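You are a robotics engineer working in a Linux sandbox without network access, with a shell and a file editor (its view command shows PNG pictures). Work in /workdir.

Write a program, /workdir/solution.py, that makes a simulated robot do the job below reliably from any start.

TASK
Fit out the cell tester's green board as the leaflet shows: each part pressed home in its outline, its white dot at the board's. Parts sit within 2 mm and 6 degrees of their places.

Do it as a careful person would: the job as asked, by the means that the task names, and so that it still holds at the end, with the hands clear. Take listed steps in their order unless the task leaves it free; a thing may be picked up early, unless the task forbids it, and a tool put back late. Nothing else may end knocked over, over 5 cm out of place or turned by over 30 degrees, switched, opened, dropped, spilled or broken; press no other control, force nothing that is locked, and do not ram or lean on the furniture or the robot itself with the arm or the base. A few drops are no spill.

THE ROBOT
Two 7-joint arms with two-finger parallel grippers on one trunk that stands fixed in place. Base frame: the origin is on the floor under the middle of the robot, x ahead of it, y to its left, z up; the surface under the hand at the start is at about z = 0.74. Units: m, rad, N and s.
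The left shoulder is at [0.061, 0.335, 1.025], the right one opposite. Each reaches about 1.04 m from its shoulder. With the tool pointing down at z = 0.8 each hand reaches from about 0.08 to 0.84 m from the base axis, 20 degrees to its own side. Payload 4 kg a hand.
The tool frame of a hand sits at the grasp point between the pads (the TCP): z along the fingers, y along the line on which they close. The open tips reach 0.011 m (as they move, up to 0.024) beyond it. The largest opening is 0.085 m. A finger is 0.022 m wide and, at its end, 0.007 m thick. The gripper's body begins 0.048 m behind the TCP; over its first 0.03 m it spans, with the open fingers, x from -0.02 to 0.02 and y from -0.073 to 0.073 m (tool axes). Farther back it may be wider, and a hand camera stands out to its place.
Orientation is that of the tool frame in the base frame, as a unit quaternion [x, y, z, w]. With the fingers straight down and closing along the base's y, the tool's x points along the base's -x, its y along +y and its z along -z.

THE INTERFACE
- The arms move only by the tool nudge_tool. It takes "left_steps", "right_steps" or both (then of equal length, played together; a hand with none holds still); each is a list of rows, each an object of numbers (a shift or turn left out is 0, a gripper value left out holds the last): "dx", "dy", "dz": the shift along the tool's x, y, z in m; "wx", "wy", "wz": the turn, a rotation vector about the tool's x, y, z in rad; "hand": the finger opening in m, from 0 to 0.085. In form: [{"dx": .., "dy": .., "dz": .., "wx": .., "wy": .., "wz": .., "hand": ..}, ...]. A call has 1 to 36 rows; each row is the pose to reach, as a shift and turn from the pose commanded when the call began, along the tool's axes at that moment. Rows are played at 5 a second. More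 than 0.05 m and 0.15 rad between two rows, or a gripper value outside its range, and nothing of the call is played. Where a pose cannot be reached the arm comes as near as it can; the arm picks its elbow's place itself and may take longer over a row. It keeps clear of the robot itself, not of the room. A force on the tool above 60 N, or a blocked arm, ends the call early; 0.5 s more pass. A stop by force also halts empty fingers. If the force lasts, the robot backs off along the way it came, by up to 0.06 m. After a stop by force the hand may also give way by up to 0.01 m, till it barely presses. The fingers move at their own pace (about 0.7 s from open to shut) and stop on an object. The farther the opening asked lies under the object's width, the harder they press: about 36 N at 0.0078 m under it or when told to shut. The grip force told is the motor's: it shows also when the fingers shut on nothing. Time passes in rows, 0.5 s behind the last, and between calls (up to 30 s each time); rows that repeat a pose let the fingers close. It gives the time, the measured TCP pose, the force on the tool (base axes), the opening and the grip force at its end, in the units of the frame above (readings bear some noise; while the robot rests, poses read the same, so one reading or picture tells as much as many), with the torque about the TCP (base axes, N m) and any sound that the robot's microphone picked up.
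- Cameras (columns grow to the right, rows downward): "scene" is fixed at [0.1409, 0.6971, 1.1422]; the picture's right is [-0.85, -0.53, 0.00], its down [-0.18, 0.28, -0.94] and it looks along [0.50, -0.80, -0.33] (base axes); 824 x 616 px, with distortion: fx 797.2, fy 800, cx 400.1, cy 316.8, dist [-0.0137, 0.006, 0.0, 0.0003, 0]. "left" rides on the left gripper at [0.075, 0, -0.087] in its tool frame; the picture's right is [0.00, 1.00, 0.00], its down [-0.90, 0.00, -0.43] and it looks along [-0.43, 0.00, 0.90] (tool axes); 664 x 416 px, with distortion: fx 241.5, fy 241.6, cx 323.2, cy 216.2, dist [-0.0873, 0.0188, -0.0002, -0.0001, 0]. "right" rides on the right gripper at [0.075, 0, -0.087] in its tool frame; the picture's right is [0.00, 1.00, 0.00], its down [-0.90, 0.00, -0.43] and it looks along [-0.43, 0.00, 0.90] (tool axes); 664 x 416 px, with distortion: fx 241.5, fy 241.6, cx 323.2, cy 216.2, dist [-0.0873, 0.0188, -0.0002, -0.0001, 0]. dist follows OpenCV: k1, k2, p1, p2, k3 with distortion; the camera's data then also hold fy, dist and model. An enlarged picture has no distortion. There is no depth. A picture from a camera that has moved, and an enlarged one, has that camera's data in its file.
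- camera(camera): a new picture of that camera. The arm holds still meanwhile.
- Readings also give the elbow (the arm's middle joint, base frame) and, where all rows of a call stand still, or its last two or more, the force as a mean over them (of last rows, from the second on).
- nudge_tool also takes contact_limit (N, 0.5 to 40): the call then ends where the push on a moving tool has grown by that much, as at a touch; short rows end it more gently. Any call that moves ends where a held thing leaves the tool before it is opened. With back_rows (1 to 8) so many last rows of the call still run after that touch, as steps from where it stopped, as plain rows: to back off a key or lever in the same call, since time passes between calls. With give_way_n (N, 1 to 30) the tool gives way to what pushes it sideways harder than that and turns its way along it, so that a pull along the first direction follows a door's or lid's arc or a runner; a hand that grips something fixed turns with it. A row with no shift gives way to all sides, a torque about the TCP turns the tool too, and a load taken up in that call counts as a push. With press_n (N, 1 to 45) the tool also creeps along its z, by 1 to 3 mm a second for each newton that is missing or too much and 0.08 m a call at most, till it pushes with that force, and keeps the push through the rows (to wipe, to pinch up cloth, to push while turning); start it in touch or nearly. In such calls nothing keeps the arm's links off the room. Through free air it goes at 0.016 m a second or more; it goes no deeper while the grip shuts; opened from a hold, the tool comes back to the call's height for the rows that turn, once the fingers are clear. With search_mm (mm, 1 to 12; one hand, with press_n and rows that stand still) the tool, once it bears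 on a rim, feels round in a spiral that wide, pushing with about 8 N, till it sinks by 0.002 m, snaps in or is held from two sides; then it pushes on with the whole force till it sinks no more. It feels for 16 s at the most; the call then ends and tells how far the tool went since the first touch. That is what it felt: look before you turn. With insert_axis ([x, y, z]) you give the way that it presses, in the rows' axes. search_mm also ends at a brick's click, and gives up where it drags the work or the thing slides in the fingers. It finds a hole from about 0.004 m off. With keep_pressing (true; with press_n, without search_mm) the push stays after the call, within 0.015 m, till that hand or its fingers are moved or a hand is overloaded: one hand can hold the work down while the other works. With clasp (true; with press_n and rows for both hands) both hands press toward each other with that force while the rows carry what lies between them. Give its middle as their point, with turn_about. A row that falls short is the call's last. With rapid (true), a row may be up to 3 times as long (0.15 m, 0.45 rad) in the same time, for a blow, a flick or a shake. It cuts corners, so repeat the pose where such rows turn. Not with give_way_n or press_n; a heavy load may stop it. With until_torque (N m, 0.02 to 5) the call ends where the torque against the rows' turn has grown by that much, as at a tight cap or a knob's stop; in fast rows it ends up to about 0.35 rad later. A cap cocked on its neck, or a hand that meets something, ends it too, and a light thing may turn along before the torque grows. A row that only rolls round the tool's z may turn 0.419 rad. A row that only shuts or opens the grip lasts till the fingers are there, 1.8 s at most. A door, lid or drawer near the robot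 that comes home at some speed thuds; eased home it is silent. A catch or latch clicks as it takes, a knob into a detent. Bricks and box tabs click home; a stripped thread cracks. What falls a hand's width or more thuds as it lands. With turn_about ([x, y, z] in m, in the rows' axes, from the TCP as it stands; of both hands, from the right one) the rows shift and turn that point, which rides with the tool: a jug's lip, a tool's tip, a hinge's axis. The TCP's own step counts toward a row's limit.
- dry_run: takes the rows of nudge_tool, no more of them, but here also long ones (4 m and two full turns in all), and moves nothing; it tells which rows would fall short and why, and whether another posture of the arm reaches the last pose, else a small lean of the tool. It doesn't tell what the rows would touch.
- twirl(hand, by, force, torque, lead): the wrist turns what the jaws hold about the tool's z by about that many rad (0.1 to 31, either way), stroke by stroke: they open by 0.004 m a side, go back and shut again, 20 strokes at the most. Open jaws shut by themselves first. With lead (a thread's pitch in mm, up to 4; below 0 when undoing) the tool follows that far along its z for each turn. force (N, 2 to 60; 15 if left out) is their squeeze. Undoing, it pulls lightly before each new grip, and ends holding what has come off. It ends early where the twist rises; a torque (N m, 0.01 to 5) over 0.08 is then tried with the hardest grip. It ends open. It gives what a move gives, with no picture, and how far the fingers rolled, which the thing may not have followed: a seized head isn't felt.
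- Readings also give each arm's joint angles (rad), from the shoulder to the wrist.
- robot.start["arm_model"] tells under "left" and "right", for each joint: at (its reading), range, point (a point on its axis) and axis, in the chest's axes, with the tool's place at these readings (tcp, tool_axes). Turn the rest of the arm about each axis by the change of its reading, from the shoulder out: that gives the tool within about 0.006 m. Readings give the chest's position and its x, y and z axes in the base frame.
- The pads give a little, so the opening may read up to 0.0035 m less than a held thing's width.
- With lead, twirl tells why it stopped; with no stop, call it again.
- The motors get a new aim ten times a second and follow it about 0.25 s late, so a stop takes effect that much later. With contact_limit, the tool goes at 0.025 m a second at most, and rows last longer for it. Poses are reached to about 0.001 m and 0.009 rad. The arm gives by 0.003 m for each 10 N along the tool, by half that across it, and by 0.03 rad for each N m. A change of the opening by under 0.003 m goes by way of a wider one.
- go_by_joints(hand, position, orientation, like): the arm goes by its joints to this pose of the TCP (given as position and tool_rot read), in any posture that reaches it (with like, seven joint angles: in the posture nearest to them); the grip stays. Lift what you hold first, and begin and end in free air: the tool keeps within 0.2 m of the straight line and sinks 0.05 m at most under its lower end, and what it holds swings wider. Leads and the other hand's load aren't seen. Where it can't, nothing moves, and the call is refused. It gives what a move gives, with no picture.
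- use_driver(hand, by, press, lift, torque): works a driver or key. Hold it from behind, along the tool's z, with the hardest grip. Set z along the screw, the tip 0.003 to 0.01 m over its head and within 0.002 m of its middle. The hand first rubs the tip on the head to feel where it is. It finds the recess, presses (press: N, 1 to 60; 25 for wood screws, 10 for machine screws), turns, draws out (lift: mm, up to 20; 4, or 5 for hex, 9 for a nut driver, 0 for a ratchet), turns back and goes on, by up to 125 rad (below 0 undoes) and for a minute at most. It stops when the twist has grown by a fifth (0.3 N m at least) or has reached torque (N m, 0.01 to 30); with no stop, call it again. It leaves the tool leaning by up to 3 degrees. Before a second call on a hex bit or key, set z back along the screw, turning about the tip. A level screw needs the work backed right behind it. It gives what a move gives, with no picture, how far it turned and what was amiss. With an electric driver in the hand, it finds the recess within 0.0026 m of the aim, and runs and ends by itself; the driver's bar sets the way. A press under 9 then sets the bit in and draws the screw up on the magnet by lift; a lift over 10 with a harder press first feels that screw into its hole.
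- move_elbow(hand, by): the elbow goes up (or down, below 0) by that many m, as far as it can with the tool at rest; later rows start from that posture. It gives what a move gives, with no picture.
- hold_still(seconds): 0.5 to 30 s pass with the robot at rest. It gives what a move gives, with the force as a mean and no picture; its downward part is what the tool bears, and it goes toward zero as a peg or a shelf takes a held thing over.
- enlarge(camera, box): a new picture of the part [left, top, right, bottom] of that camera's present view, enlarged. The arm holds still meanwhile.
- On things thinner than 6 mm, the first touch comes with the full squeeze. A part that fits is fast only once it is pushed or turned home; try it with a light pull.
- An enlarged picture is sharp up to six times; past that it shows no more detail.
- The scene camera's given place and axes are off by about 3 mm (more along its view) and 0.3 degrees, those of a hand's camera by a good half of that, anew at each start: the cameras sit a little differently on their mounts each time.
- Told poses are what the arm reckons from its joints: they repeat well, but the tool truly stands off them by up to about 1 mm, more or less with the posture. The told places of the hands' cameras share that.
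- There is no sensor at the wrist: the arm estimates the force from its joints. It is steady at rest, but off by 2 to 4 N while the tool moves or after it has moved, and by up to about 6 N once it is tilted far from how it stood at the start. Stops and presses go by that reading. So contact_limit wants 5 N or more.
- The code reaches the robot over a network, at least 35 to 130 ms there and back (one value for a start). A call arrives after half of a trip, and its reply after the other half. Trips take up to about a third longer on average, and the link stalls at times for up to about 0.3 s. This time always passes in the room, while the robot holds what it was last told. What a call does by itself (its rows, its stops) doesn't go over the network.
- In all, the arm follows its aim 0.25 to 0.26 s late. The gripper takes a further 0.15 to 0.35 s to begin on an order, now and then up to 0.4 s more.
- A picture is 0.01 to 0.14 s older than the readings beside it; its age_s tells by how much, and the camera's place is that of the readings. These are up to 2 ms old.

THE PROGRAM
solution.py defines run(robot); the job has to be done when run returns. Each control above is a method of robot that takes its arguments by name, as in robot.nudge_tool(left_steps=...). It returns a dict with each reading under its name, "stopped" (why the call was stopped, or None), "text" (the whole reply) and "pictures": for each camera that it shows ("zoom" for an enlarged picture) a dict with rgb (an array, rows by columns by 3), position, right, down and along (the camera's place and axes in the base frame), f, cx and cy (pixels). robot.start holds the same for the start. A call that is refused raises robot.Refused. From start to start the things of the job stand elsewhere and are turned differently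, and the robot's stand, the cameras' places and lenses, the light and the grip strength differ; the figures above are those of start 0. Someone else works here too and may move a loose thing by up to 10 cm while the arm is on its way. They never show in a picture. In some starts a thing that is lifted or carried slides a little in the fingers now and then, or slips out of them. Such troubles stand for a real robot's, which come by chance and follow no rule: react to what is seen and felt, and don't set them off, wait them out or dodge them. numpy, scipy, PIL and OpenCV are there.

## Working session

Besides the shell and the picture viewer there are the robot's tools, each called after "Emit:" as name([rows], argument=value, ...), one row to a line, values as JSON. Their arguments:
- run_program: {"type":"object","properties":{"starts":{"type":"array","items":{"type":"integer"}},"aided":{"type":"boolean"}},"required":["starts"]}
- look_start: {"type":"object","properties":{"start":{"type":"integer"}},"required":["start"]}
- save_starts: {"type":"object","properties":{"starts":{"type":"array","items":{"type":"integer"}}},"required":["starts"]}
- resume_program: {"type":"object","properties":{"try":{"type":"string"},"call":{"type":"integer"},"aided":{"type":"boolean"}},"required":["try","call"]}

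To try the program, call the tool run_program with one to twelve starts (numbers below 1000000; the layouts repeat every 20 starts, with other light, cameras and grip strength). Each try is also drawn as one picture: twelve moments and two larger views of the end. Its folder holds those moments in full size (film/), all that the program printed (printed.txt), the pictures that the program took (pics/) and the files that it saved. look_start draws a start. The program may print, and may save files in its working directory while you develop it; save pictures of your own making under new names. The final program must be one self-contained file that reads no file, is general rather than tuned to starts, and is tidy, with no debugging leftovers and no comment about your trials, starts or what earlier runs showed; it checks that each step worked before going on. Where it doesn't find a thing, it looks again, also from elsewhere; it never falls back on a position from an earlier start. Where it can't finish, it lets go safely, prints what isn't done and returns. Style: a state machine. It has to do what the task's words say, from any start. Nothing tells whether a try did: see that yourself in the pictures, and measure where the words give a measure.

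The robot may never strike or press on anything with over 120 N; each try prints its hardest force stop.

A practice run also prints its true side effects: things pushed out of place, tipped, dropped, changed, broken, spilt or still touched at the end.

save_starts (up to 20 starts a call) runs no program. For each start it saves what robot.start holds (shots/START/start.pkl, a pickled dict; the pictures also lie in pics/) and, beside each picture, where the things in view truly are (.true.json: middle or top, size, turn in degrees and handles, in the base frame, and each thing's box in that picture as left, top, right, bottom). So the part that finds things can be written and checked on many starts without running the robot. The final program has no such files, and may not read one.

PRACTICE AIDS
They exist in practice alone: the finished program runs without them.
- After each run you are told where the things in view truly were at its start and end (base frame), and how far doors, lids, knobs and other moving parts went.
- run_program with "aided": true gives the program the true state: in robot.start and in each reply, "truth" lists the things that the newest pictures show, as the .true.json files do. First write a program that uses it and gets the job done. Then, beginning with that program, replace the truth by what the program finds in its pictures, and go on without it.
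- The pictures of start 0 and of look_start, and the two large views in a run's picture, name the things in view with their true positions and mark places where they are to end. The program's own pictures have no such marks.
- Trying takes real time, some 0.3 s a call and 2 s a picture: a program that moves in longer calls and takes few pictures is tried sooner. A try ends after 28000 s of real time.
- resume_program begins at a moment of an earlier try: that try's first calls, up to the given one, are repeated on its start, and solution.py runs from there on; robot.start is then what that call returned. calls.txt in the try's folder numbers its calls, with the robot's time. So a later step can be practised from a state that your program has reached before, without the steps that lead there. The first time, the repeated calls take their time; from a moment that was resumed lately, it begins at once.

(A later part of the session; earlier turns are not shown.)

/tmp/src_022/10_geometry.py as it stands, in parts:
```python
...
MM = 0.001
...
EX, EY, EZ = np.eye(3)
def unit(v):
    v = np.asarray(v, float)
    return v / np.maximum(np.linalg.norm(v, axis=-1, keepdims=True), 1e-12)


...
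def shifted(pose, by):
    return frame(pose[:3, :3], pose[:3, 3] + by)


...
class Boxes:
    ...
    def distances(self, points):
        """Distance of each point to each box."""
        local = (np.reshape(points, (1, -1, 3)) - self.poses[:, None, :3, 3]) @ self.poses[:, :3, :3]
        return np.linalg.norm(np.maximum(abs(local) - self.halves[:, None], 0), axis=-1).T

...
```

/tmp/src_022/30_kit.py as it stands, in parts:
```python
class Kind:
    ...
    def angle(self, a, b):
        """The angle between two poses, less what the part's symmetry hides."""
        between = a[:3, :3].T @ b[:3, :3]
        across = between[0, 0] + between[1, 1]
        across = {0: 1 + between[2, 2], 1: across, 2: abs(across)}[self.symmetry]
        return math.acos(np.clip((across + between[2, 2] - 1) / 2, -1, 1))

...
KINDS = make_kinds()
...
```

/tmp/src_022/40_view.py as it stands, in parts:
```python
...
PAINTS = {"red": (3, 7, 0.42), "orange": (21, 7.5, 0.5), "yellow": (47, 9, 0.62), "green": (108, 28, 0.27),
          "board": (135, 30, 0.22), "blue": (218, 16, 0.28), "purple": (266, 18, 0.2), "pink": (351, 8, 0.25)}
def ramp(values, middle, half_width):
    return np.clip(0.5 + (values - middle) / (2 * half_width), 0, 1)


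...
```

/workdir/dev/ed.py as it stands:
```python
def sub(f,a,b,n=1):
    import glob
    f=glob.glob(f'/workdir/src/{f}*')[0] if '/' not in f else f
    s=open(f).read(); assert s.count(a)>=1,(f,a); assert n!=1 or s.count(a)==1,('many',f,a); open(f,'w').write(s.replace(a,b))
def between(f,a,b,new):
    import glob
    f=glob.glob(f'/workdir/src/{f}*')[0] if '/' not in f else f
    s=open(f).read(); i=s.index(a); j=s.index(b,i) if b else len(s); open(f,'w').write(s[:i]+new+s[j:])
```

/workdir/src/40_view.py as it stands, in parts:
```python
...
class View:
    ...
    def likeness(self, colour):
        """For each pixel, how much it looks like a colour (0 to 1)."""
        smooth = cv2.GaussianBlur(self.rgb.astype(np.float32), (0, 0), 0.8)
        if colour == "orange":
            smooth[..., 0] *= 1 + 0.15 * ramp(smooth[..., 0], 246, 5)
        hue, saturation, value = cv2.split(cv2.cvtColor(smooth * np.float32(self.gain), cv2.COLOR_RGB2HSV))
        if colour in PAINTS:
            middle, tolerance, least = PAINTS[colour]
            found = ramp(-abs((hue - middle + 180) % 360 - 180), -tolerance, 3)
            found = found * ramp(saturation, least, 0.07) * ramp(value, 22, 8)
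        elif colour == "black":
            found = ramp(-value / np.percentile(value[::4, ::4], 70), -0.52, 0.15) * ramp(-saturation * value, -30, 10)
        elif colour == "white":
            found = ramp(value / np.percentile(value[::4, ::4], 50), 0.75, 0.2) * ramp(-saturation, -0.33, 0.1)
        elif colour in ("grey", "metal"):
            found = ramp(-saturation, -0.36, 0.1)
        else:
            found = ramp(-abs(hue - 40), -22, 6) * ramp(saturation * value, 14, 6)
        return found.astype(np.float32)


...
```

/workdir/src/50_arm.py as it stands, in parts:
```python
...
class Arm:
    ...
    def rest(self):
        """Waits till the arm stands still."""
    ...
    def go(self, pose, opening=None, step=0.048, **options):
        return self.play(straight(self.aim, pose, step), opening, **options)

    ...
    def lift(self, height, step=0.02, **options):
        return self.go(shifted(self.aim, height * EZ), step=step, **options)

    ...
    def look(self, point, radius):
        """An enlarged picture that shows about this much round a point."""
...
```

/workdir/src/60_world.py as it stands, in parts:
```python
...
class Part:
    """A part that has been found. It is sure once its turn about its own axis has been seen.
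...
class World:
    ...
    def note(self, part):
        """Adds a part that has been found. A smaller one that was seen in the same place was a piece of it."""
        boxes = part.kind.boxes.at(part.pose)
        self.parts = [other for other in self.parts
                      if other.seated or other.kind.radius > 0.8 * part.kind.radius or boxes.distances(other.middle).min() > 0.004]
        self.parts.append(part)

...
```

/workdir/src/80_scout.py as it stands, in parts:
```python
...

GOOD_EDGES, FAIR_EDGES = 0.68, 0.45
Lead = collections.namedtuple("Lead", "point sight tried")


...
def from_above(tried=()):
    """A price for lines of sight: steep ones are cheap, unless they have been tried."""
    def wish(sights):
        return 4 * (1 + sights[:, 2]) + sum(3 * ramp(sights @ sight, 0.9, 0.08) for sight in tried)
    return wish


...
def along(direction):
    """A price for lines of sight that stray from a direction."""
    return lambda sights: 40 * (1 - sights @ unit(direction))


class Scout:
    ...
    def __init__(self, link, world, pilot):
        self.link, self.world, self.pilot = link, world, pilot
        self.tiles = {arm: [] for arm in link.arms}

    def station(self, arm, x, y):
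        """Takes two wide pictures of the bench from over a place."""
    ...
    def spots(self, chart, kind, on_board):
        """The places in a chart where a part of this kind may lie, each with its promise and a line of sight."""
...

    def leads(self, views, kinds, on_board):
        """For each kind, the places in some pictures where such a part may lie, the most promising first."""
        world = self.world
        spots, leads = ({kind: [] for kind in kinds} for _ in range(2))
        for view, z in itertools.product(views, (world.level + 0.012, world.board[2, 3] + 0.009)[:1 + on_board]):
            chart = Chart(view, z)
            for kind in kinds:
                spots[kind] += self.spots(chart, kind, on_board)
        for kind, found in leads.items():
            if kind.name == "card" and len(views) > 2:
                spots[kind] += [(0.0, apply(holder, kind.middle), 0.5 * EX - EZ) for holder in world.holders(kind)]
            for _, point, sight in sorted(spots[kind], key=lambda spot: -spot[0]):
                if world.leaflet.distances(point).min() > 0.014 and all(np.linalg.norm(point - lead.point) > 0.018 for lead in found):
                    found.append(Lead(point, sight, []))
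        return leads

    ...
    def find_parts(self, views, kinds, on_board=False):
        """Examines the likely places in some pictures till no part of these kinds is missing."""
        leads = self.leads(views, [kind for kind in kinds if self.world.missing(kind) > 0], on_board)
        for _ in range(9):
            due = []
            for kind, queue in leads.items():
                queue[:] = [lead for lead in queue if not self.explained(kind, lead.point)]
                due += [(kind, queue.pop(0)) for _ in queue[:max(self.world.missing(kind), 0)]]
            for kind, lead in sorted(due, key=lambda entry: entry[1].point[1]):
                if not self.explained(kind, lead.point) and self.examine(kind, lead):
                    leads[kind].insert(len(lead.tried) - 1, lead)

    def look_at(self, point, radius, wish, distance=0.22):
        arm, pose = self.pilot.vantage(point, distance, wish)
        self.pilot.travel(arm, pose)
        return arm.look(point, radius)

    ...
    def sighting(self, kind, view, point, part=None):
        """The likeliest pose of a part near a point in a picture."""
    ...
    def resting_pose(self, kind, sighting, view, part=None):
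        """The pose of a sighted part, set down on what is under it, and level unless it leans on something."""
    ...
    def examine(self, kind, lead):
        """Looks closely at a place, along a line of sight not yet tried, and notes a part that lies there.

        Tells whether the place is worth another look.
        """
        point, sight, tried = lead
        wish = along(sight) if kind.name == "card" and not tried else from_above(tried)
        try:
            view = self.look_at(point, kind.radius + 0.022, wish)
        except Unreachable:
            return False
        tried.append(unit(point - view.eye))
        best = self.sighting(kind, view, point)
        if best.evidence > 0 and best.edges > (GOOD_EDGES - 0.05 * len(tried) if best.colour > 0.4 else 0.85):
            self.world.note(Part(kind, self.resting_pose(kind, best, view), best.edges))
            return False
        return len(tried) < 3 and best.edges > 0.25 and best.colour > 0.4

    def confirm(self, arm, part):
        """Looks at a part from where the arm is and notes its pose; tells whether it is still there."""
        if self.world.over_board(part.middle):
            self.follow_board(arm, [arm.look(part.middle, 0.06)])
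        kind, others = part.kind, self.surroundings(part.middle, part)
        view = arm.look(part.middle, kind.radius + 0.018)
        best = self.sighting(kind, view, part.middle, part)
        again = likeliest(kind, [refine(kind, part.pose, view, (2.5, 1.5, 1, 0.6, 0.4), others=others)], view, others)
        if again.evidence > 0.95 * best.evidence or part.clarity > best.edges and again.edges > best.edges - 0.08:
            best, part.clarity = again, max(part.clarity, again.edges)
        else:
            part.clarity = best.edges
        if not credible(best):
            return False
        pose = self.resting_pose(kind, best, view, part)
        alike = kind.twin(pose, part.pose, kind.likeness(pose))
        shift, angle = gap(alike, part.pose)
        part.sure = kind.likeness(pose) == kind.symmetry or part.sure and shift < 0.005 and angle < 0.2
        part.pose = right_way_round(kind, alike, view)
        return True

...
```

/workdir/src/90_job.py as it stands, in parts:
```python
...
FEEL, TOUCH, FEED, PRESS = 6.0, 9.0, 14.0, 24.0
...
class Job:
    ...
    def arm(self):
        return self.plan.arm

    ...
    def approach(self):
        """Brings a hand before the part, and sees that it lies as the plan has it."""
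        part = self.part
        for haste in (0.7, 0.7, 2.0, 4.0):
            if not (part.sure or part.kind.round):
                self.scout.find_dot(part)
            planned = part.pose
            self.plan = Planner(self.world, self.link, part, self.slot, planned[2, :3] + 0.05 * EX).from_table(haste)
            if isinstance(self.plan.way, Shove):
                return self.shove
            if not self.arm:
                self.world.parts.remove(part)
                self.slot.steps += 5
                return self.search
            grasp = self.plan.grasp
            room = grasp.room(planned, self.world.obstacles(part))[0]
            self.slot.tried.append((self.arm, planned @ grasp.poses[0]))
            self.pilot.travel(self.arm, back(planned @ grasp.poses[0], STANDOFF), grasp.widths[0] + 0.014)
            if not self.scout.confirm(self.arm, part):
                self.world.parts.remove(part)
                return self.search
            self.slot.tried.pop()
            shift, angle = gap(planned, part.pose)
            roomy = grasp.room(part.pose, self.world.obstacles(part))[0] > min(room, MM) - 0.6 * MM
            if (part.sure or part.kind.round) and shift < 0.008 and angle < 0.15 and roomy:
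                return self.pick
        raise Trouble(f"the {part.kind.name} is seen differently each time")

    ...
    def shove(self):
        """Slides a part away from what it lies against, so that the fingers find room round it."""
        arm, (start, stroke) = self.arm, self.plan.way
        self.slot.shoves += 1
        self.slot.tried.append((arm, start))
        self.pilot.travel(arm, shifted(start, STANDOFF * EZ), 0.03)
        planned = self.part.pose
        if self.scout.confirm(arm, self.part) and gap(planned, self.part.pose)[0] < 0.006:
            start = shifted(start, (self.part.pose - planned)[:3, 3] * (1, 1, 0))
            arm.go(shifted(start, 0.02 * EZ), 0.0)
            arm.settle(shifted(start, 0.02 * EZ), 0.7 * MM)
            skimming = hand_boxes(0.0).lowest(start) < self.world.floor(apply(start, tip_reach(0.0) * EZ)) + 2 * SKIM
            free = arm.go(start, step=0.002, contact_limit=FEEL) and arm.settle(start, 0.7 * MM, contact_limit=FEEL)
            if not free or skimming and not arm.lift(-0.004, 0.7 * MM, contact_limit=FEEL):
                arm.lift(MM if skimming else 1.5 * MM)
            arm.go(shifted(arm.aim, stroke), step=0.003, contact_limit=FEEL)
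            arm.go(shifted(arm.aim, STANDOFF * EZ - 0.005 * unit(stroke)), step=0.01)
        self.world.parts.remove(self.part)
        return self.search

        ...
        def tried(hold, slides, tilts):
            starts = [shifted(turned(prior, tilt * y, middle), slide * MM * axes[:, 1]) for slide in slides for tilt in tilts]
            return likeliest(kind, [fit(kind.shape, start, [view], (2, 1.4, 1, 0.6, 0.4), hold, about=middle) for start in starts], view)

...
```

```bash
cd /workdir; rm -rf /tmp/src_026; cp -r src /tmp/src_026; cd dev; cat > /tmp/e1.py <<'EOF'
from ed import *
sub('40_view','''        if colour == "orange":
            smooth[..., 0] *= 1 + 0.15 * ramp(smooth[..., 0], 246, 5)
''','''        glare = ramp(smooth[..., 0], 246, 5)
        if colour == "orange":
            smooth[..., 0] *= 1 + 0.15 * glare
''')
sub('40_view','''            middle, tolerance, least = PAINTS[colour]
''','''            middle, tolerance, least = PAINTS[colour]
            if colour == "yellow":
                hue, least = hue - glare * np.clip(hue - middle, 0, 18), least - 0.2 * glare
''')
sub('80_scout','''Lead = collections.namedtuple("Lead", "point sight tried")''','''Lead = collections.namedtuple("Lead", "point sight")''')
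sub('80_scout','''        self.tiles = {arm: [] for arm in link.arms}
''','''        self.tiles = {arm: [] for arm in link.arms}
        self.in_vain = {kind: [] for kind in KINDS.values()}
''')
sub('80_scout','''    def leads(self, views, kinds, on_board):''','''    def tried(self, kind, point):
        """The lines of sight along which a place has been examined without finding a part of this kind."""
        return [look.sight for look in self.in_vain[kind] if np.linalg.norm(look.point - point) < ONE_PLACE]

    def leads(self, views, kinds, on_board):''')
sub('80_scout','''GOOD_EDGES, FAIR_EDGES = 0.68, 0.45
''','''GOOD_EDGES, FAIR_EDGES = 0.68, 0.45
ONE_PLACE = 0.018
''')
sub('80_scout','''            for _, point, sight in sorted(spots[kind], key=lambda spot: -spot[0]):
                if world.leaflet.distances(point).min() > 0.014 and all(np.linalg.norm(point - lead.point) > 0.018 for lead in found):
                    found.append(Lead(point, sight, []))
''','''            for _, point, sight in sorted(spots[kind], key=lambda spot: -spot[0] / 2 ** len(self.tried(kind, spot[1]))):
                apart = all(np.linalg.norm(point - lead.point) > ONE_PLACE for lead in found)
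                if apart and world.leaflet.distances(point).min() > 0.014:
                    found.append(Lead(point, sight))
''')
sub('80_scout','''leads[kind].insert(len(lead.tried) - 1, lead)''','''leads[kind].insert(len(self.tried(kind, lead.point)) - 1, lead)''')
between('80_scout','''        point, sight, tried = lead
''','''    def confirm(''','''        point, tried = lead.point, self.tried(kind, lead.point)
        wish = along(lead.sight) if kind.name == "card" and len(tried) % 3 == 0 else from_above(tried[-4:])
        try:
            view = self.look_at(point, kind.radius + 0.022, wish)
        except Unreachable:
            return False
        best = self.sighting(kind, view, point)
        coloured = best.colour > 0.4
        if best.evidence > 0 and best.edges > (GOOD_EDGES - 0.05 * min(len(tried) + 1, 3) if coloured else 0.85):
            self.world.note(Part(kind, self.resting_pose(kind, best, view), best.edges))
            self.in_vain[kind] = [look for look in self.in_vain[kind] if np.linalg.norm(look.point - point) > ONE_PLACE]
            return False
        self.in_vain[kind].append(Lead(point, unit(point - view.eye)))
        return len(tried) < 2 and best.edges > (0.25 if coloured else FAIR_EDGES)

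''')
sub('80_scout','''        if again.evidence > 0.95 * best.evidence or part.clarity > best.edges and again.edges > best.edges - 0.08:
''','''        steady = kind.angle(again.pose, part.pose) < kind.angle(best.pose, part.pose) + 0.05
        trusted = steady and part.clarity > best.edges and again.edges > best.edges - 0.08
        if trusted or again.evidence > (0.95 if steady else 1.1) * best.evidence:
''')
sub('90_job','''> min(room, MM) - 0.6 * MM''','''> min(room, MM) - (0.4 + 0.3 * haste) * MM''')
sub('90_job','''            if not free or skimming and not arm.lift(-0.004, 0.7 * MM, contact_limit=FEEL):
                arm.lift(MM if skimming else 1.5 * MM)
''','''            if free and skimming:
                arm.lift(-0.004, 0.7 * MM, contact_limit=FEEL)
            if skimming or not free:
                arm.rest()
                arm.go(shifted(arm.pose, (1.0 if skimming else 1.5) * MM * EZ))
''')
EOF
PYTHONPATH=$PYTHONPATH:/workdir/dev python3 /tmp/e1.py; cd ..; cat src/45_search* src/47_spot*
```

```text
# ---------------------------------------------------------------- recognising parts

EDGE_WORTH = 1.6
EDGE_PAR = 0.4

Sighting = collections.namedtuple("Sighting", "pose evidence edges colour")


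def axes_along(z, x=(0.37, 0.48, 0.8)):
    """Axes with the given z, and with x as near to the given one as can be."""
    z = unit(z)
    y = unit(np.cross(z, x))
    return np.stack([np.cross(y, z), y, z], 1)


def judge(kind, pose, view, others=None):
    """How well a pose explains a picture: the sum of its evidence, and its share of edges and of colour."""
    rows, lengths, marks = agreement(kind.shape, pose, view, others)
    points, colours, areas = kind.shape.surface(apply(inverse(pose), view.eye))
    points = apply(pose, points)
    pixels = view.project(points)[0]
    seen = view.inside(pixels) & ~(view.cover if others is None else view.cover + others).hide(points, view.eye)
    if not len(rows) or not seen.any():
        return -math.inf, 0.0, 0.0
    likeness = np.zeros(len(points))
    for colour in set(colours[seen]):
        chosen = seen & (colours == colour)
        likeness[chosen] = sample(view.likeness(colour), pixels[chosen])
    weights = areas * seen * np.where(colours == "white", 2, colours != "brown")
    par = np.where(np.isin(colours, ["grey", "metal", "gold"]), 0.85, 0.5)
    evidence = weights @ (likeness - par) + EDGE_WORTH * lengths @ (marks - EDGE_PAR)
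    return evidence, lengths @ marks / lengths.sum(), weights @ likeness / max(weights.sum(), 1e-6)


class Gallery:
    """How a kind of part looks from all sides, as coarse templates of colours and edges."""

    REACH, PLAY, SLANTS, DISTANCE = 16, 6, 6, 0.2

    def __init__(self, kind, sides=200, rolls=48):
        self.kind = kind
        self.cell = kind.radius / (self.REACH - 2.5)
        self.colours = sorted({kind.colour, "black", "white"} & set(kind.shape.colours))
        width = 2 * self.REACH + 1
        heights = 1 - (np.arange(sides) + 0.5) * 2 / sides
        bearings = np.arange(sides) * math.pi * (3 - math.sqrt(5))
        eyes = np.stack([np.cos(bearings), np.sin(bearings), 0 * heights], 1) * np.sqrt(1 - heights ** 2)[:, None] + heights[:, None] * EZ
        if kind.symmetry == 0:
            eyes = [turn(EY * angle) @ EZ for angle in np.linspace(0.03, math.pi - 0.03, 19)]
        spins = np.exp(2j * math.pi * np.arange(rolls) / rolls)[:, None]
        blocks, rotations = [], []
        for eye in eyes:
            camera = frame(axes_along(-eye), kind.middle + self.DISTANCE * eye)
            _, edge, across, _ = kind.shape.outline(camera[:3, 3])
            skin, colours, areas = kind.shape.surface(camera[:3, 3])
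            kept = np.isin(colours, self.colours)
            local = apply(inverse(camera), np.vstack([edge, skin[kept]]))
            flat = (local[:, 0] + 1j * local[:, 1]) * self.DISTANCE / local[:, 2] / self.cell * spins
            slant = np.angle(across @ camera[:3, :2] @ (1, 1j) * spins) / math.pi * self.SLANTS
            layer = self.SLANTS + np.searchsorted(self.colours, colours[kept])
            layer = np.hstack([np.round(slant) % self.SLANTS, np.broadcast_to(layer, (rolls, len(layer)))])
            cells = (layer * width + np.round(flat.imag) + self.REACH) * width + np.round(flat.real) + self.REACH
            lengths = np.minimum(kind.shape.step, self.cell / MM / crowding(local[:len(edge), :2], self.cell))
            weights = np.concatenate([EDGE_WORTH * lengths, (areas * np.where(colours == "white", 2, 1))[kept]]).astype(np.float32)
            blocks.append(sparse.csr_matrix(
                (np.tile(weights, rolls), (np.repeat(np.arange(rolls), len(weights)), cells.ravel().astype(int))),
                shape=(rolls, (self.SLANTS + len(self.colours)) * width ** 2)))
            rotations.append(turn(np.angle(spins) * EZ) @ camera[:3, :3].T)
        self.templates, self.rotations = sparse.vstack(blocks, "csr"), np.concatenate(rotations)

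    def layers(self, view, patch):
        """The evidence for edges and colours on a grid that faces the camera."""
        fine = 3
        steps = (np.arange(fine * (2 * (self.REACH + self.PLAY) + 1)) - fine * (self.REACH + self.PLAY) - 1) * self.cell / fine
        points = apply(patch, np.stack([*np.meshgrid(steps, steps), np.zeros((len(steps),) * 2)], 2))
        pixels = view.project(points)[0]
        picture = cv2.GaussianBlur(sample(view.rgb, pixels).astype(np.float32), (0, 0), 0.8)
        du, dv = (cv2.Sobel(picture, -1, *order, scale=0.16) for order in ((1, 0), (0, 1)))
        level = cv2.GaussianBlur(picture.max(2), (0, 0), 3) + 25
        layers = []
        for angle in np.arange(self.SLANTS) * math.pi / self.SLANTS:
            c, s = math.cos(angle), math.sin(angle)
            strength = np.maximum(np.linalg.norm(c * du + s * dv, axis=2) - np.linalg.norm(c * dv - s * du, axis=2), 0) / level
            layers.append(cv2.GaussianBlur(cv2.dilate(strength ** 2 / (strength ** 2 + 0.05 ** 2), np.ones((2, 2))), (0, 0), 1.5) - 0.3)
        for colour in self.colours:
            layers.append(cv2.blur(sample(view.likeness(colour), pixels), (fine, fine)) - {"grey": 0.85, "white": 0.35}.get(colour, 0.5))
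        points, pixels = points[1::fine, 1::fine], pixels[1::fine, 1::fine]
        seen = view.inside(pixels) & ~view.cover.hide(points.reshape(-1, 3), view.eye).reshape(pixels.shape[:2])
        return np.stack(layers)[:, 1::fine, 1::fine] * seen

    def guesses(self, view, point, count):
        """The best distinct poses with their middles near a point: some that rest on a face, and some free ones."""
        patch = frame(axes_along(point - view.eye), point)
        play = 2 * self.PLAY + 1
        windows = np.lib.stride_tricks.sliding_window_view(self.layers(view, patch), (play, play), (1, 2))
        scores = self.templates @ windows.reshape(-1, play ** 2).astype(np.float32)
        rotations = patch[:3, :3] @ self.rotations
        resting = abs(rotations[:, 2]).max(1) > math.cos(0.22)
        found = []
        for level, limit in ((True, count), (False, 2 * count)):
            for row in np.argsort(-np.where(resting == level, scores.max(1), -np.inf))[:40 * count]:
                v, u = np.array(divmod(scores[row].argmax(), play)) - self.PLAY
                rotation = levelled(rotations[row]) if level else rotations[row]
                pose = frame(rotation, apply(patch, (u * self.cell, v * self.cell, 0)) - rotation @ self.kind.middle)
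                if len(found) < limit and all(self.kind.angle(pose, other) > 0.3 for other in found):
                    found.append(pose)
        return found


gallery = functools.lru_cache(2)(Gallery)


def levelled(rotation):
    """The nearest orientation that has one of its axes upright."""
    k = abs(rotation[2]).argmax()
    return turn(swing(rotation[:, k] * np.sign(rotation[2, k]), EZ)) @ rotation


def leaning(kind, pose):
    """Tells whether a part with flat faces lies on none of them."""
    return not kind.round and abs(pose[2, :3]).max() < math.cos(0.12)


def refine(kind, pose, view, reaches, tilt=0.15, others=None):
    """Fits a pose that is known only roughly, but for its distance from the camera."""
    middle = apply(pose, kind.middle)
    sight = axes_along(middle - view.eye)
    hold = stiffness((0.01, 0.01, 0.02 * tilt), (tilt, tilt, 0.2), sight)
    return fit(kind.shape, pose, [view], reaches, hold, others=others, about=middle)


def variants(kind, pose, view):
    """Poses that may be mistaken for this one: turned over, or tilted a little to the camera."""
    body = kind.shape.solid.poses[0, :3, 3]
    middle = apply(pose, body)
    *across, sight = axes_along(middle - view.eye, pose[:3, 0]).T
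    facing = -sight * np.sign(-sight @ pose[:3, 2])
    spins = [*(math.pi * pose[:3, :3].T), *(sign * 0.14 * axis for axis in across for sign in (-1, 1)),
             2 * swing(pose[:3, 2], facing), turn_vector(levelled(pose[:3, :3]) @ pose[:3, :3].T)]
    if kind.name == "relay":
        spins += [math.pi / 2 * pose[:3, 2], -math.pi / 2 * pose[:3, 2]]
    return [turned(pose, spin, middle) for spin in spins]


def recognise(kind, view, point, others=None):
    """Poses in which a loose part near a point may lie, the best first, each with its judgement."""
    def ranked(poses, *stages):
        found = []
        for pose in poses:
            for reaches, tilt in stages:
                pose = refine(kind, pose, view, reaches, tilt, others)
            evidence, edges, colour = judge(kind, pose, view, others)
            unusual = int(pose[2, 2] < -0.5) + int(abs(pose[2, :3]).max() < math.cos(0.1))
            found.append(Sighting(pose, evidence - 0.3 * kind.radius / MM * unusual, edges, colour))
        return sorted(found, key=lambda sighting: -sighting.evidence)

    rough = ((max(1.8, 0.1 * kind.radius / MM), 1.4), 0.02), ((1.2, 0.8), 0.15)
    near, fine = ((1.0, 0.8), 0.02), ((0.8, 0.5, 0.4), 0.15)
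    found = ranked([sighting.pose for sighting in ranked(gallery(kind).guesses(view, point, 5), *rough)[:4]], fine)
    for _ in range(3):
        best = found[0]
        if best.edges < 0.3:
            break
        poses = variants(kind, best.pose, view)
        found += ranked(poses, near, fine) + ranked(poses if best.edges < 0.7 else [], *rough, fine)
        found.sort(key=lambda sighting: -sighting.evidence)
        if found[0].evidence < best.evidence + 0.05 * abs(best.evidence):
            break
    return found


def likeliest(kind, poses, view, others=None):
    return max((Sighting(pose, *judge(kind, pose, view, others)) for pose in poses), key=lambda sighting: sighting.evidence)


def dot_evidence(kind, pose, view):
    """How much better a pose explains a picture than the same pose with its dot at the other end."""
    return judge(kind, pose, view)[0] - judge(kind, pose @ HALF_TURN, view)[0]


def right_way_round(kind, pose, view):
    """A pose, turned round where the picture clearly shows the part's dot or the knob's bore at the other end."""
    if kind.name == "knob":
        middle = apply(pose, kind.middle)
        up, across, _ = axes_along(middle - view.eye, pose[:3, 2]).T
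        over, hold = turned(pose, math.pi * across, middle), stiffness(0.002, 0.001)
        fits = [fit(BORE, shifted(over, step * MM * up), [view], (1.4, 1, 0.6), hold) for step in (-1.5, 0, 1.5)]
        return over if max(edge_share(BORE, bore, [view]) for bore in fits) > 0.47 else pose
    return pose @ HALF_TURN if kind.symmetry == 1 and dot_evidence(kind, pose, view) < -10 else pose


def located(kind, pose, view):
    """A part whose pose is known but for a few mm across the line of sight."""
    hold, middle = stiffness((0.002, 0.002, 0.0005), 0.005, view.pose[:3, :3]), apply(pose, kind.middle)
    starts = [shifted(pose, view.pose[:3, :2] @ step * MM) for step in itertools.product((-2.5, 0, 2.5), repeat=2)]
    return likeliest(kind, [fit(kind.shape, start, [view], (2, 1.4, 1, 0.6, 0.4), hold, pose, about=middle) for start in starts], view)


def pin_bearing(kind, pose, view):
    """How a round part with three pins in a row is turned, from a picture of its underside.

    At the right turn the picture looks alike at the three pins' places. Gives None where it does at none.
    """
    pose = refine(kind, located(kind, pose, view).pose, view, (1.2, 1.2), 0.005)
    rgb = cv2.GaussianBlur(view.rgb.astype(np.float32), (0, 0), 0.8)
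    width = 2 * round(0.7 * MM * view.f / view.project(pose[:3, 3])[1]) + 1
    gold = cv2.morphologyEx(rgb[..., 0] - rgb[..., 2], cv2.MORPH_TOPHAT, cv2.getStructuringElement(cv2.MORPH_ELLIPSE, (width, width)))
    axes = axes_along(pose[:3, 3] - view.eye, pose[:3, 2] + 0.01 * pose[:3, 0])[:, :2]
    grid = np.stack(np.meshgrid(np.arange(-1.1, 6 * pose[:3, 2] @ axes[:, 0] + 1.1, 0.08), np.arange(-1.1, 1.11, 0.08)), 2)
    patch = apply(pose, -6 * MM * EZ) + grid.reshape(-1, 2) @ axes.T * MM
    poses, matches = [pose @ frame(turn(angle * DEG * EZ)) for angle in np.arange(0, 180, 0.5)], []
    for spun in poses:
        strips = np.array([sample(gold, view.project(patch + k * 2.54 * MM * spun[:3, 0])[0]) for k in (-1, 0, 1)])
        strips = unit(strips - strips.mean(1, keepdims=True))
        matches.append((strips * np.roll(strips, 1, 0)).sum() / 3)
    return poses[np.argmax(matches)] if max(matches) > 0.45 else None


def standing_card(view, holder, others):
    """Poses in which a card may stand in a holder, each with its judgement."""
    kind, found = KINDS["card"], []
    hold = stiffness((0.003, 0.003, 0.0002), (0.06, 0.003, 0.03), holder[:3, :3])
    for x, y, tilt in itertools.product((-3, 0, 3), (-1.5, 1.5), (-0.06, 0, 0.06)):
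        start = holder @ frame(turn(tilt * EX), (x * MM, y * MM, 0))
        pose = fit(kind.shape, start, [view], (2.5, 1.5, 1, 0.6, 0.4), hold, holder, others)
        found.append(Sighting(pose, *judge(kind, pose, view, others)))
    return found


# ---------------------------------------------------------------- spotting things from above

WORKSPACE = (0.2, 1.15), (-0.8, 0.8)
MOSAIC_CELL = 2 * MM


def disc_mean(image, radius):
    span = np.arange(-math.ceil(radius), math.ceil(radius) + 1)
    disc = (np.hypot(*np.meshgrid(span, span)) <= radius).astype(np.float32)
    return cv2.filter2D(image, -1, disc / disc.sum())


class Chart:
    """A picture redrawn as seen from straight above, in mm on a level."""

    HALF = 330

    def __init__(self, view, z):
        self.view, self.z = view, z
        self.corner = view.eye[:2] - self.HALF * MM
        span = np.arange(2 * self.HALF)
        self.points = self.place(np.stack(np.meshgrid(span, span), 2))
        self.pixels = view.project(self.points)[0]
        hidden = view.cover.grown(3 * MM).hide(self.points[::6, ::6].reshape(-1, 3), view.eye)
        hidden = cv2.resize(hidden.reshape(self.HALF // 3, -1).astype(np.uint8), self.points.shape[:2]) > 0
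        self.seen = view.inside(self.pixels, 1) & ~hidden

    def place(self, cells):
        flat = self.corner + np.asarray(cells) * MM
        return np.concatenate([flat, np.full_like(flat[..., :1], self.z)], -1)

    def paint(self, colour):
        return sample(self.view.likeness(colour), self.pixels) * self.seen

    def picture(self):
        return cv2.GaussianBlur(sample(self.view.rgb, self.pixels) * np.float32(self.view.gain), (0, 0), 0.8)

    def darkness(self):
        """How much darker than its surroundings each colourless place is."""
        value = self.picture.max(2)
        around = cv2.morphologyEx(cv2.erode(value, np.ones((3, 3))), cv2.MORPH_CLOSE, np.ones((51, 51))) + 1
        chroma = (value - self.picture.min(2)) / (value + 25)
        return ramp(-value / around, -0.66, 0.14) * ramp(-chroma, -0.25, 0.08) * self.seen

    def rings(self, radius):
        """For each place, how much of a circle round it is an edge."""
        du, dv = (cv2.Sobel(np.log(self.picture + 15), -1, *order, scale=0.16) for order in ((1, 0), (0, 1)))
        total = np.zeros(self.seen.shape, np.float32)
        for angle in np.arange(12) * math.pi / 12:
            c, s = math.cos(angle), math.sin(angle)
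            strength = np.maximum(np.linalg.norm(c * du + s * dv, axis=2) - np.linalg.norm(c * dv - s * du, axis=2), 0)
            clarity = cv2.dilate(strength ** 2 / (strength ** 2 + 0.04 ** 2), np.ones((3, 3))) * self.seen
            for sign in (-1, 1):
                total += np.roll(clarity, (round(sign * radius * s), round(sign * radius * c)), (0, 1)) / 24
        return total

    def beside(self, boxes):
        """For each place, 0 where one of some boxes is seen, and 1 elsewhere."""
        mask, eye = np.ones(self.seen.shape, np.float32), self.view.eye
        for rays in boxes.grown(2 * MM).corners() - eye:
            cells = (eye[:2] + rays[:, :2] * (self.z - eye[2]) / rays[:, 2:] - self.corner) / MM
            cv2.fillConvexPoly(mask, cv2.convexHull(np.round(cells).astype(np.int32)), 0)
        return mask

    def spots(self, kind, known, least):
        """Places where a part of this kind may lie, apart from some known things, each with its promise."""
        found = (self.darkness if kind.colour == "black" else self.paint(kind.colour)) * self.beside(known)
        radius = kind.radius / MM
        core, near, far = (disc_mean(found, factor * radius) for factor in (0.7, 1.25, 1.7))
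        promise = core - 1.3 * (1.7 ** 2 * far - 1.25 ** 2 * near) / (1.7 ** 2 - 1.25 ** 2)
        promise = cv2.GaussianBlur(promise, (0, 0), 0.2 * radius)
        if kind.name == "knob":
            colourless = disc_mean(found * (1 - self.darkness), 8)
            promise = np.maximum(promise * colourless, cv2.GaussianBlur(self.rings(10), (0, 0), 0.7) * colourless - 0.2)
        whole = disc_mean(self.seen.astype(np.float32), radius) > 0.7
        peaks = (promise == cv2.dilate(promise, np.ones((2 * int(radius) + 1,) * 2))) & (promise > least) & whole
        return [(promise[v, u], self.place((u, v))) for v, u in zip(*np.nonzero(peaks))]


def mosaic(views, colour, z):
    """How much each place on a level of the workspace looks like a colour, and whether it was seen."""
    x, y = (np.arange(low, high, MOSAIC_CELL) for low, high in WORKSPACE)
    points = np.stack([*np.meshgrid(x, y), np.full((len(y), len(x)), z)], 2)
    total, count = np.zeros((2, len(y), len(x)), np.float32)
    for view in views:
        pixels = view.project(points)[0]
        seen = view.inside(pixels)
        total += sample(view.likeness(colour), pixels) * seen
        count += seen
    return total / np.maximum(count, 1), count > 0


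def placements(image, z, patches, yaws, count=1, apart=0.15):
    """The poses on a level at which a pattern of weighted rectangles (x, y, width, depth in mm) fits a mosaic best."""
    signs = np.array([(-1, -1), (1, -1), (1, 1), (-1, 1)]) / 2
    outlines = [(rectangle[:2] + signs * rectangle[2:]) * MM / MOSAIC_CELL for rectangle, _ in patches]
    half = math.ceil(np.linalg.norm(outlines, axis=2).max())
    best, best_yaw = np.full(image.shape, -np.inf), np.zeros(image.shape)
    for yaw in yaws:
        pattern = np.zeros((2 * half + 1,) * 2, np.float32)
        for outline, (_, weight) in zip(outlines, patches):
            cv2.fillConvexPoly(pattern, np.round(outline @ turn(yaw * EZ)[:2, :2].T + half).astype(np.int32), weight)
        score = cv2.filter2D(image, -1, pattern / pattern[pattern > 0].sum(), borderType=cv2.BORDER_CONSTANT)
        best_yaw[score > best] = yaw
        best = np.maximum(best, score)
    found = []
    for _ in range(count):
        v, u = np.unravel_index(best.argmax(), best.shape)
        place = WORKSPACE[0][0] + u * MOSAIC_CELL, WORKSPACE[1][0] + v * MOSAIC_CELL, z
        found.append((best[v, u], frame(turn(best_yaw[v, u] * EZ), place)))
        cv2.circle(best, (int(u), int(v)), round(apart / MOSAIC_CELL), -1e9, -1)
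    return found


def edge_share(shape, pose, views, others=None):
    """The share of a model's visible edges that the pictures show."""
    _, lengths, marks = (np.concatenate(column) for column in zip(*(agreement(shape, pose, view, others) for view in views)))
    return lengths @ marks / max(lengths.sum(), 10)


def rough_board(views, z):
    green, _ = mosaic(views, "board", z)
    score, pose = placements(green, z, [((0, 0, 250, 180), -1), ((0, 0, 220, 150), 1)], np.arange(-180, 0, 5) * DEG)[0]
    return pose if score > 0.3 else None


def find_trays(views, level):
    """The trays that the pictures show, each as its model and pose."""
    pink, _ = mosaic(views, "pink", level + TRAY_HEIGHT + 5 * MM)
    holders = [((x, y, 26, 12), 1) for x, y in TRAY_SPOTS]
    trays = []
    for score, pose in placements(pink, level + TRAY_HEIGHT, holders, np.arange(0, 360, 4) * DEG, 2):
        hold = stiffness((0.01, 0.01, 1e-6), (1e-5, 1e-5, 0.1))
        near = sorted(views, key=lambda view: np.linalg.norm(view.project(pose[:3, 3])[0] - np.array(view.rgb.shape[1::-1]) / 2))[:3]
        starts = [shifted(pose, step) for step in 3 * MM * np.array([EX, -EX, EY, -EY])]
        fits = [(tray, fit(tray, start, near, (6, 4, 2.5, 1.5, 1), hold)) for tray in TRAYS for start in starts]
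        share, k = max((edge_share(tray, fitted, near), k) for k, (tray, fitted) in enumerate(fits))
        if share > 0.25:
            trays.append(fits[k])
    return trays


def find_leaflet(views, board, level):
    """The room that the leaflet's stand takes up: a slanted slab on the paper's lower edge behind the board."""
    grey, seen = mosaic(views, "grey", level + 3 * MM)
    behind = np.arange(*WORKSPACE[0], MOSAIC_CELL) > board[0, 3] + 0.09
    margin = [((-8, 0, 12, 420), -1), ((6, 0, 12, 420), 1)]
    score, foot = placements(((grey - 0.5) * seen * behind).astype(np.float32), level, margin, np.arange(-40, 41, 2) * DEG)[0]
    if score < 0.25:
        foot = frame(None, (board[0, 3] + 0.15, board[1, 3], level))
    return Boxes.between(((-3, -225, -30), (120, 225, 305))).at(foot @ frame(turn(EY * 23 * DEG)))
```

```bash
cd /workdir; cat src/60_world* src/75_pilot*
```

```text
# ---------------------------------------------------------------- the bench as the robot knows it

class Part:
    """A part that has been found. It is sure once its turn about its own axis has been seen.

    clarity is the share of its edges that the clearest picture of its present pose has shown.
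    """

    def __init__(self, kind, pose, clarity=0.0):
        self.kind, self.pose, self.clarity = kind, pose, clarity
        self.sure = kind.likeness(pose) == kind.symmetry
        self.seated = False
        self.troubles = 0

    @property
    def middle(self):
        return apply(self.pose, self.kind.middle)


class Slot:
    """A place on the board."""

    def __init__(self, name, x, y):
        self.kind = KINDS[name]
        self.local = frame(None, np.array([x, y, SOCKET_HEIGHT]) * MM)
        self.lead_in = (SHAFT_TOP - SOCKET_HEIGHT if name == "knob" else 6) * MM
        self.part = None
        self.begun = self.snapped = self.firm = False
        self.steps = self.troubles = self.passes = self.rests = self.shoves = self.pushes = 0
        self.tried = []
        self.bias = np.zeros(3)
        self.done = False


class World:
    def __init__(self, board):
        self.board = board
        self.trays = []
        self.leaflet = Boxes()
        self.parts = []
        self.slots = [Slot(*entry) for entry in LEAFLET]

    @property
    def level(self):
        return self.board[2, 3] - BOARD_HEIGHT

    def note(self, part):
        """Adds a part that has been found. A smaller one that was seen in the same place was a piece of it."""
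        boxes = part.kind.boxes.at(part.pose)
        self.parts = [other for other in self.parts
                      if other.seated or other.kind.radius > 0.8 * part.kind.radius or boxes.distances(other.middle).min() > 0.004]
        self.parts.append(part)

    def move_board(self, pose):
        for part in self.parts:
            if part.seated:
                part.pose = pose @ inverse(self.board) @ part.pose
        self.board = pose

    def raise_level(self, height):
        """Takes everything on the bench to stand so much higher than was thought."""
        self.board = shifted(self.board, height * EZ)
        self.trays = [(tray, shifted(pose, height * EZ)) for tray, pose in self.trays]
        for part in self.parts:
            part.pose = shifted(part.pose, height * EZ)

    def furniture(self):
        boxes = Boxes(frame(None, (0.9, 0, self.level - 0.05)), (0.65, 1.2, 0.05)) + self.leaflet + BOARD.solid.at(self.board)
        return sum((tray.solid.at(pose) for tray, pose in self.trays), boxes)

    def part_boxes(self, without=None):
        return sum((part.kind.boxes.at(part.pose) for part in self.parts if part is not without), Boxes())

    def lookalikes(self, kind, without=None):
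        """The boxes of the known parts that have a kind's colour."""
        return sum((part.kind.boxes.at(part.pose) for part in self.parts if part is not without and part.kind.colour == kind.colour), Boxes())

    def obstacles(self, without=None):
        return self.furniture() + self.part_boxes(without)

    def free_spot(self, without=None):
        """A place on the table in front of the board with room round it."""
        x, y = self.board[:2, 3]
        spots = np.array([(x - ahead, y + aside, self.level + 0.02) for ahead in (0.135, 0.165) for aside in np.arange(-0.2, 0.21, 0.02)])
        room = self.obstacles(without)[1:].distances(spots).min(1)
        return spots[np.argmin(abs(spots[:, 1]) - spots[:, 0] + 20 * np.maximum(0.05 - room, 0))]

    def loose(self, kind):
        return [part for part in self.parts if part.kind is kind and not part.seated]

    def missing(self, kind):
        return sum(slot.kind is kind and not slot.part for slot in self.slots) - len(self.loose(kind))

    def seats(self, slot):
        """The poses in which a part sits right in a slot."""
        count = slot.kind.symmetry or 12
        return [self.board @ slot.local @ frame(turn(EZ * 2 * math.pi * k / count)) for k in range(count)]

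    def holders(self, kind):
        """The poses of a part that stands in one of the trays' holders for its kind."""
        return [pose @ frame(None, np.array([x, y, SOCKET_HEIGHT + 1]) * MM) for tray, pose in self.trays
                for name, (x, y) in zip(TRAY_KINDS[TRAYS.index(tray)], TRAY_SPOTS) if name == kind.name]

    def on_bench(self, points):
        """Tells which points lie on the part of the table that the hands work on."""
        x, y = np.moveaxis(points - self.board[:3, 3], -1, 0)[:2]
        return (x > -0.21) & (x < 0.2) & (abs(y) < 0.48)

    def over_board(self, points, margin=0.0):
        return (abs(apply(inverse(self.board), points)[..., :2]) < np.array([110, 75]) * MM - margin).all(-1)

    def floor(self, points, margin=0.0):
        """The height of the table, tray or board under each of some points; their rims count only inside a margin."""
        heights = self.level + BOARD_HEIGHT * self.over_board(points, margin)
        for _, tray in self.trays:
            heights = heights + TRAY_HEIGHT * (abs(apply(inverse(tray), points)[..., :2]) < np.array([110, 95]) * MM - margin).all(-1)
        return heights

    def sockets(self):
        """What stands up from the board and the trays."""
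        return sum((tray.solid[1:].at(pose) for tray, pose in self.trays), BOARD.solid[:-2].at(self.board))

    def unsupported(self, kind, pose, without=None):
        """Tells whether a pose leans although nothing is there to lean on."""
        corners = apply(pose, kind.corners)
        even = np.ptp([self.floor(corners, margin) for margin in (-0.004, 0.004)]) < MM
        things = self.sockets() + self.part_boxes(without) + BOARD.solid[-1:].at(self.board) + self.leaflet
        return leaning(kind, pose) and even and kind.boxes.room(pose, things)[0] > 2 * MM

    def way_out(self, part, hand):
        """The slide by which a part in a hand comes out from under a seated one, if one hangs over it."""
        seated = sum((other.kind.boxes.at(other.pose) for other in self.parts if other.seated), Boxes())
        body, rises = part.kind.boxes.at(part.pose), np.outer(np.arange(2, 16, 2) * MM, EZ)
        if body.room([frame(None, rise) for rise in rises], seated).min() > 0.5 * MM:
            return np.zeros(3)
        body, things = body + hand, self.obstacles(part)[1:].near(part.middle, 0.15)

        def scraping(slide):
            way = [frame(None, step) for step in (*np.linspace(0 * slide, slide, 5) + MM * EZ, *rises + slide)]
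            return np.maximum(MM - body.room(way, things), 0).sum() + 0.05 * np.linalg.norm(slide)

        ways = [turn(bearing * DEG * EZ) @ EX for bearing in range(0, 360, 30)]
        return min((length * MM * way for length in (0, 4, 8, 12, 16, 22) for way in ways), key=scraping)

    def rested(self, kind, pose, eye):
        """A sighted pose, moved along the line of sight till the part rests on the table, a tray or the board.

        A part that is seen well above them, as on a socket, stays as it is.
        """
        if any(gap(kind.twin(pose, holder), holder)[0] < 0.005 for holder in self.holders(kind) if kind.name == "card"):
            return pose
        ray = apply(pose, kind.middle) - eye
        steps = np.linspace(-0.06, 0.06, 241)
        tried = apply(pose, kind.corners) + steps[:, None, None] * ray
        heights = (tried[..., 2] - self.floor(tried, 0.004)).min(1)
        best = np.argmin(abs(heights) + 0.1 * abs(steps * ray[2]))
        lowered = shifted(pose, steps[best] * ray)
        room, before = kind.boxes.room([lowered, pose], self.sockets() + BOARD.solid[-1:].at(self.board))
        return pose if abs(heights[best]) > MM or room < min(before, 0) - 1.5 * MM else lowered


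# ---------------------------------------------------------------- moving through free air

TRAVEL_HEIGHT = 0.08


def sweep(start, end, turns):
    """Poses from one pose to another, along which place, lean and yaw change evenly."""
    (lean, yaw), (end_lean, end_yaw) = lean_and_yaw(start[:3, :3]), lean_and_yaw(end[:3, :3])
    spin, tilt, shift = wrapped(end_yaw - yaw) + 2 * math.pi * turns, end_lean - lean, end[:3, 3] - start[:3, 3]
    count = max(3, math.ceil(max(np.linalg.norm(shift) / 0.04, (abs(spin) + np.linalg.norm(tilt)) / 0.135)))
    return np.array([frame(tool_axes(yaw + spin * t, lean + tilt * t), start[:3, 3] + shift * t)
                     for t in np.linspace(0, 1, count + 1)])


def through(poses):
    """The rows that lead through some poses, from the first."""
    return [row for start, end in zip(poses, poses[1:]) for row in straight(start, end)]


class Pilot:
    """Takes the arms from pose to pose, over the low things and round the tall ones."""

    DETOURS = np.array([(0, 0, 0), (-0.04, 0, 0.04), (-0.09, 0, 0.06), (-0.16, 0, 0.1), (0.07, 0, 0.05)])

    def __init__(self, link, world):
        self.link, self.world = link, world

    def tall_things(self, arm):
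        other = self.link.other(arm)
        return self.world.leaflet + other.body.at(other.pose)

    def ways(self, arm, goal):
        """Ways to a pose at the height for travel, the best first."""
        body, tall, found = arm.body, self.tall_things(arm), []
        wanted = min(body.room([arm.aim, goal], tall, 0.03).min(), 0.03)
        for turns, detour in itertools.product((0, -1, 1), self.DETOURS):
            way = sweep(arm.aim, goal, turns)
            way[:, :3, 3] += np.sin(np.linspace(0, math.pi, len(way)))[:, None] * detour
            way[:, 2, 3] += np.maximum(self.world.level + TRAVEL_HEIGHT - body.lowest(way), 0)
            way = np.array([arm.within_reach(pose, 0.008) for pose in way])
            last = np.unwrap(arm.posture(way).last)
            last += 2 * math.pi * round((arm.reading("joint angles")[6] - last[0]) / (2 * math.pi))
            if abs(last[-1]) > 3.6:
                continue
            room = body.room(way, tall, 0.03).min()
            if room > min(wanted - 0.003, 0.008):
                cost = 0.02 * len(way) + 5 * np.linalg.norm(detour) + 100 * max(wanted - room, 0)
                cost += 30 * bool(arm.load) * max(self.world.board[0, 3] - 0.16 - way[:, 0, 3].min(), 0)
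                found.append((cost + np.minimum(arm.strain(way), 10).mean() + 4 * max(abs(last[-1]) - 2.6, 0), way))
        return [way for _, way in sorted(found, key=lambda entry: entry[0])]

    def fly(self, arm, goal, opening=None):
        """Goes to a pose by the best way that the arm can follow; tells whether there was one."""
        rows = straight(arm.aim, goal)
        if len(rows) > 2 or arm.body.room(rows, self.world.obstacles() + self.tall_things(arm)).min() < 0.004:
            ways = (through([arm.aim, way[0], *way, way[-1], goal]) for way in self.ways(arm, goal)[:5])
            rows = next((rows for rows in ways if arm.would_reach(rows)), None)
            if rows is None:
                return False
        if not arm.play(rows, opening):
            raise Trouble(f"the {arm.name} arm was held up on its way")
        return True

    def parking(self, arm, yaw):
        return frame(tool_axes(yaw), (0.42, arm.side * 0.56, self.world.level + 0.2))

    def park(self, arm):
        """Takes an arm to its own side, out of the other's way; tells whether it got there."""
        if np.linalg.norm(arm.pose[:3, 3] - self.parking(arm, 0)[:3, 3]) < 0.03:
            return True
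        yaw = np.clip(arm.side * lean_and_yaw(arm.aim[:3, :3])[1] % (2 * math.pi), 1.5, 4.5)
        yaws = yaw if abs(arm.posture(arm.aim).last) < 2 else math.pi, 1.5, 4.5
        return any(self.fly(arm, self.parking(arm, arm.side * yaw)) for yaw in yaws)

    def unwind(self, arm):
        """Brings an arm back to an easy posture, by its joints."""
        if not self.park(arm):
            return
        like = [*self.link.robot.start[f"{arm.name}_joint angles"][:6], 0.0]
        orientation = Rotation.from_matrix(tool_axes(math.pi)).as_quat().tolist()
        for shift in ((0, 0, 0.03), (-0.1, 0, 0.08), (0.08, 0, 0.08)):
            with contextlib.suppress(self.link.robot.Refused):
                place = (arm.pose[:3, 3] + shift).tolist()
                self.link.call("go_by_joints", hand=arm.name, position=place, orientation=orientation, like=like)
                arm.aim, arm.resting = arm.pose, False
                return

    def travel(self, arm, goal, opening=None, alone=True):
        """Goes to a pose; unless the two hands are to meet, the other arm makes room first."""
        other = self.link.other(arm)
        if alone and min(arm.side * (pose[1, 3] - other.pose[1, 3]) for pose in (arm.aim, goal)) < 0.4:
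            self.park(other)
        flipped = arm.reading("joint angles")[1] < 0 and not arm.load
        if flipped or not self.fly(arm, goal, opening):
            self.unwind(arm)
            if not self.fly(arm, goal, opening):
                raise Unreachable(f"the {arm.name} arm finds no way")
        arm.settle(goal, 0.002)

    def showing(self, arm):
        """A pose in which an arm turns the underside of what it holds toward the other arm."""
        world, tools, costs = self.world, [], []
        for bearing, rise, spin in itertools.product((-25, 0, 25), (-30, -15, 0, 15), range(0, 360, 30)):
            axes = axes_along(turn(bearing * DEG * EZ) @ turn(arm.side * rise * DEG * EX) @ (arm.side * EY)) @ turn(spin * DEG * EZ)
            for ahead, height in itertools.product((0.11, 0.15), (0.11, 0.15)):
                tools.append(frame(axes, (world.board[0, 3] - ahead, arm.side * 0.03, world.level + height)) @ inverse(arm.held))
                costs.append(0.07 * rise + 8 * (height + ahead))
        tools = np.array(tools)
        costs = costs + arm.strain(tools) + (np.arccos(np.clip(-tools[:, 2, 2], -1, 1)) / 1.3) ** 2 + abs(tools[:, 2, 1])
        costs[arm.body.room(tools, world.obstacles(), 0.02) < 0.015] = np.inf
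        if not np.isfinite(costs).any():
            raise Trouble("there is no way to show the part")
        return tools[costs.argmin()]

    def vantage(self, point, distance, wish, beside=None):
        """An arm and a pose from which its camera sees a point; wish prices the lines of sight.

        An arm that is given as beside stays where it is.
        """
        found, obstacles = [], self.world.obstacles()
        hand = beside.shape.at(beside.pose) if beside else Boxes()
        others, tall = obstacles[obstacles.distances(point)[0] > 0.008] + hand, self.world.leaflet + hand
        tilts = SLIGHT_LEANS + leans(40) + (leans(55) if beside else [])
        for arm in [self.link.other(beside)] if beside else self.link.arms:
            axes = np.array([arm.aim[:3, :3], *(tool_axes(yaw * DEG, lean) for yaw in range(0, 360, 30) for lean in tilts)])
            for sight in (turn(-angle * DEG * EY) @ EZ for angle in (4, 22)):
                poses = np.array([frame(a, point - a @ (arm.camera[:3, 3] + distance * sight)) for a in axes])
                turning = angles_between(axes, arm.aim[:3, :3])
                cost = wish(axes @ sight) + arm.strain(poses) + 0.25 * turning + 0.5 * (1 + axes[:, 2, 2])
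                cost += np.linalg.norm(poses[:, :3, 3] - arm.aim[:3, 3], axis=1) + 8 * np.maximum(-0.05 - arm.side * poses[:, 1, 3], 0)
                cost[arm.body.room(poses, tall, 0.03) < 0.02] = np.inf
                for k in np.argsort(cost)[:40]:
                    hidden = others.hide(point[None], apply(poses[k], arm.camera[:3, 3]))[0]
                    found.append((cost[k] + 20 * hidden, arm, poses[k]))
        for cost, arm, pose in sorted(found, key=lambda entry: entry[0]):
            if np.isfinite(cost) and arm.body.room(pose, obstacles, 0.02)[0] > 0.015:
                return arm, pose
        raise Unreachable("there is no place to look from")
```

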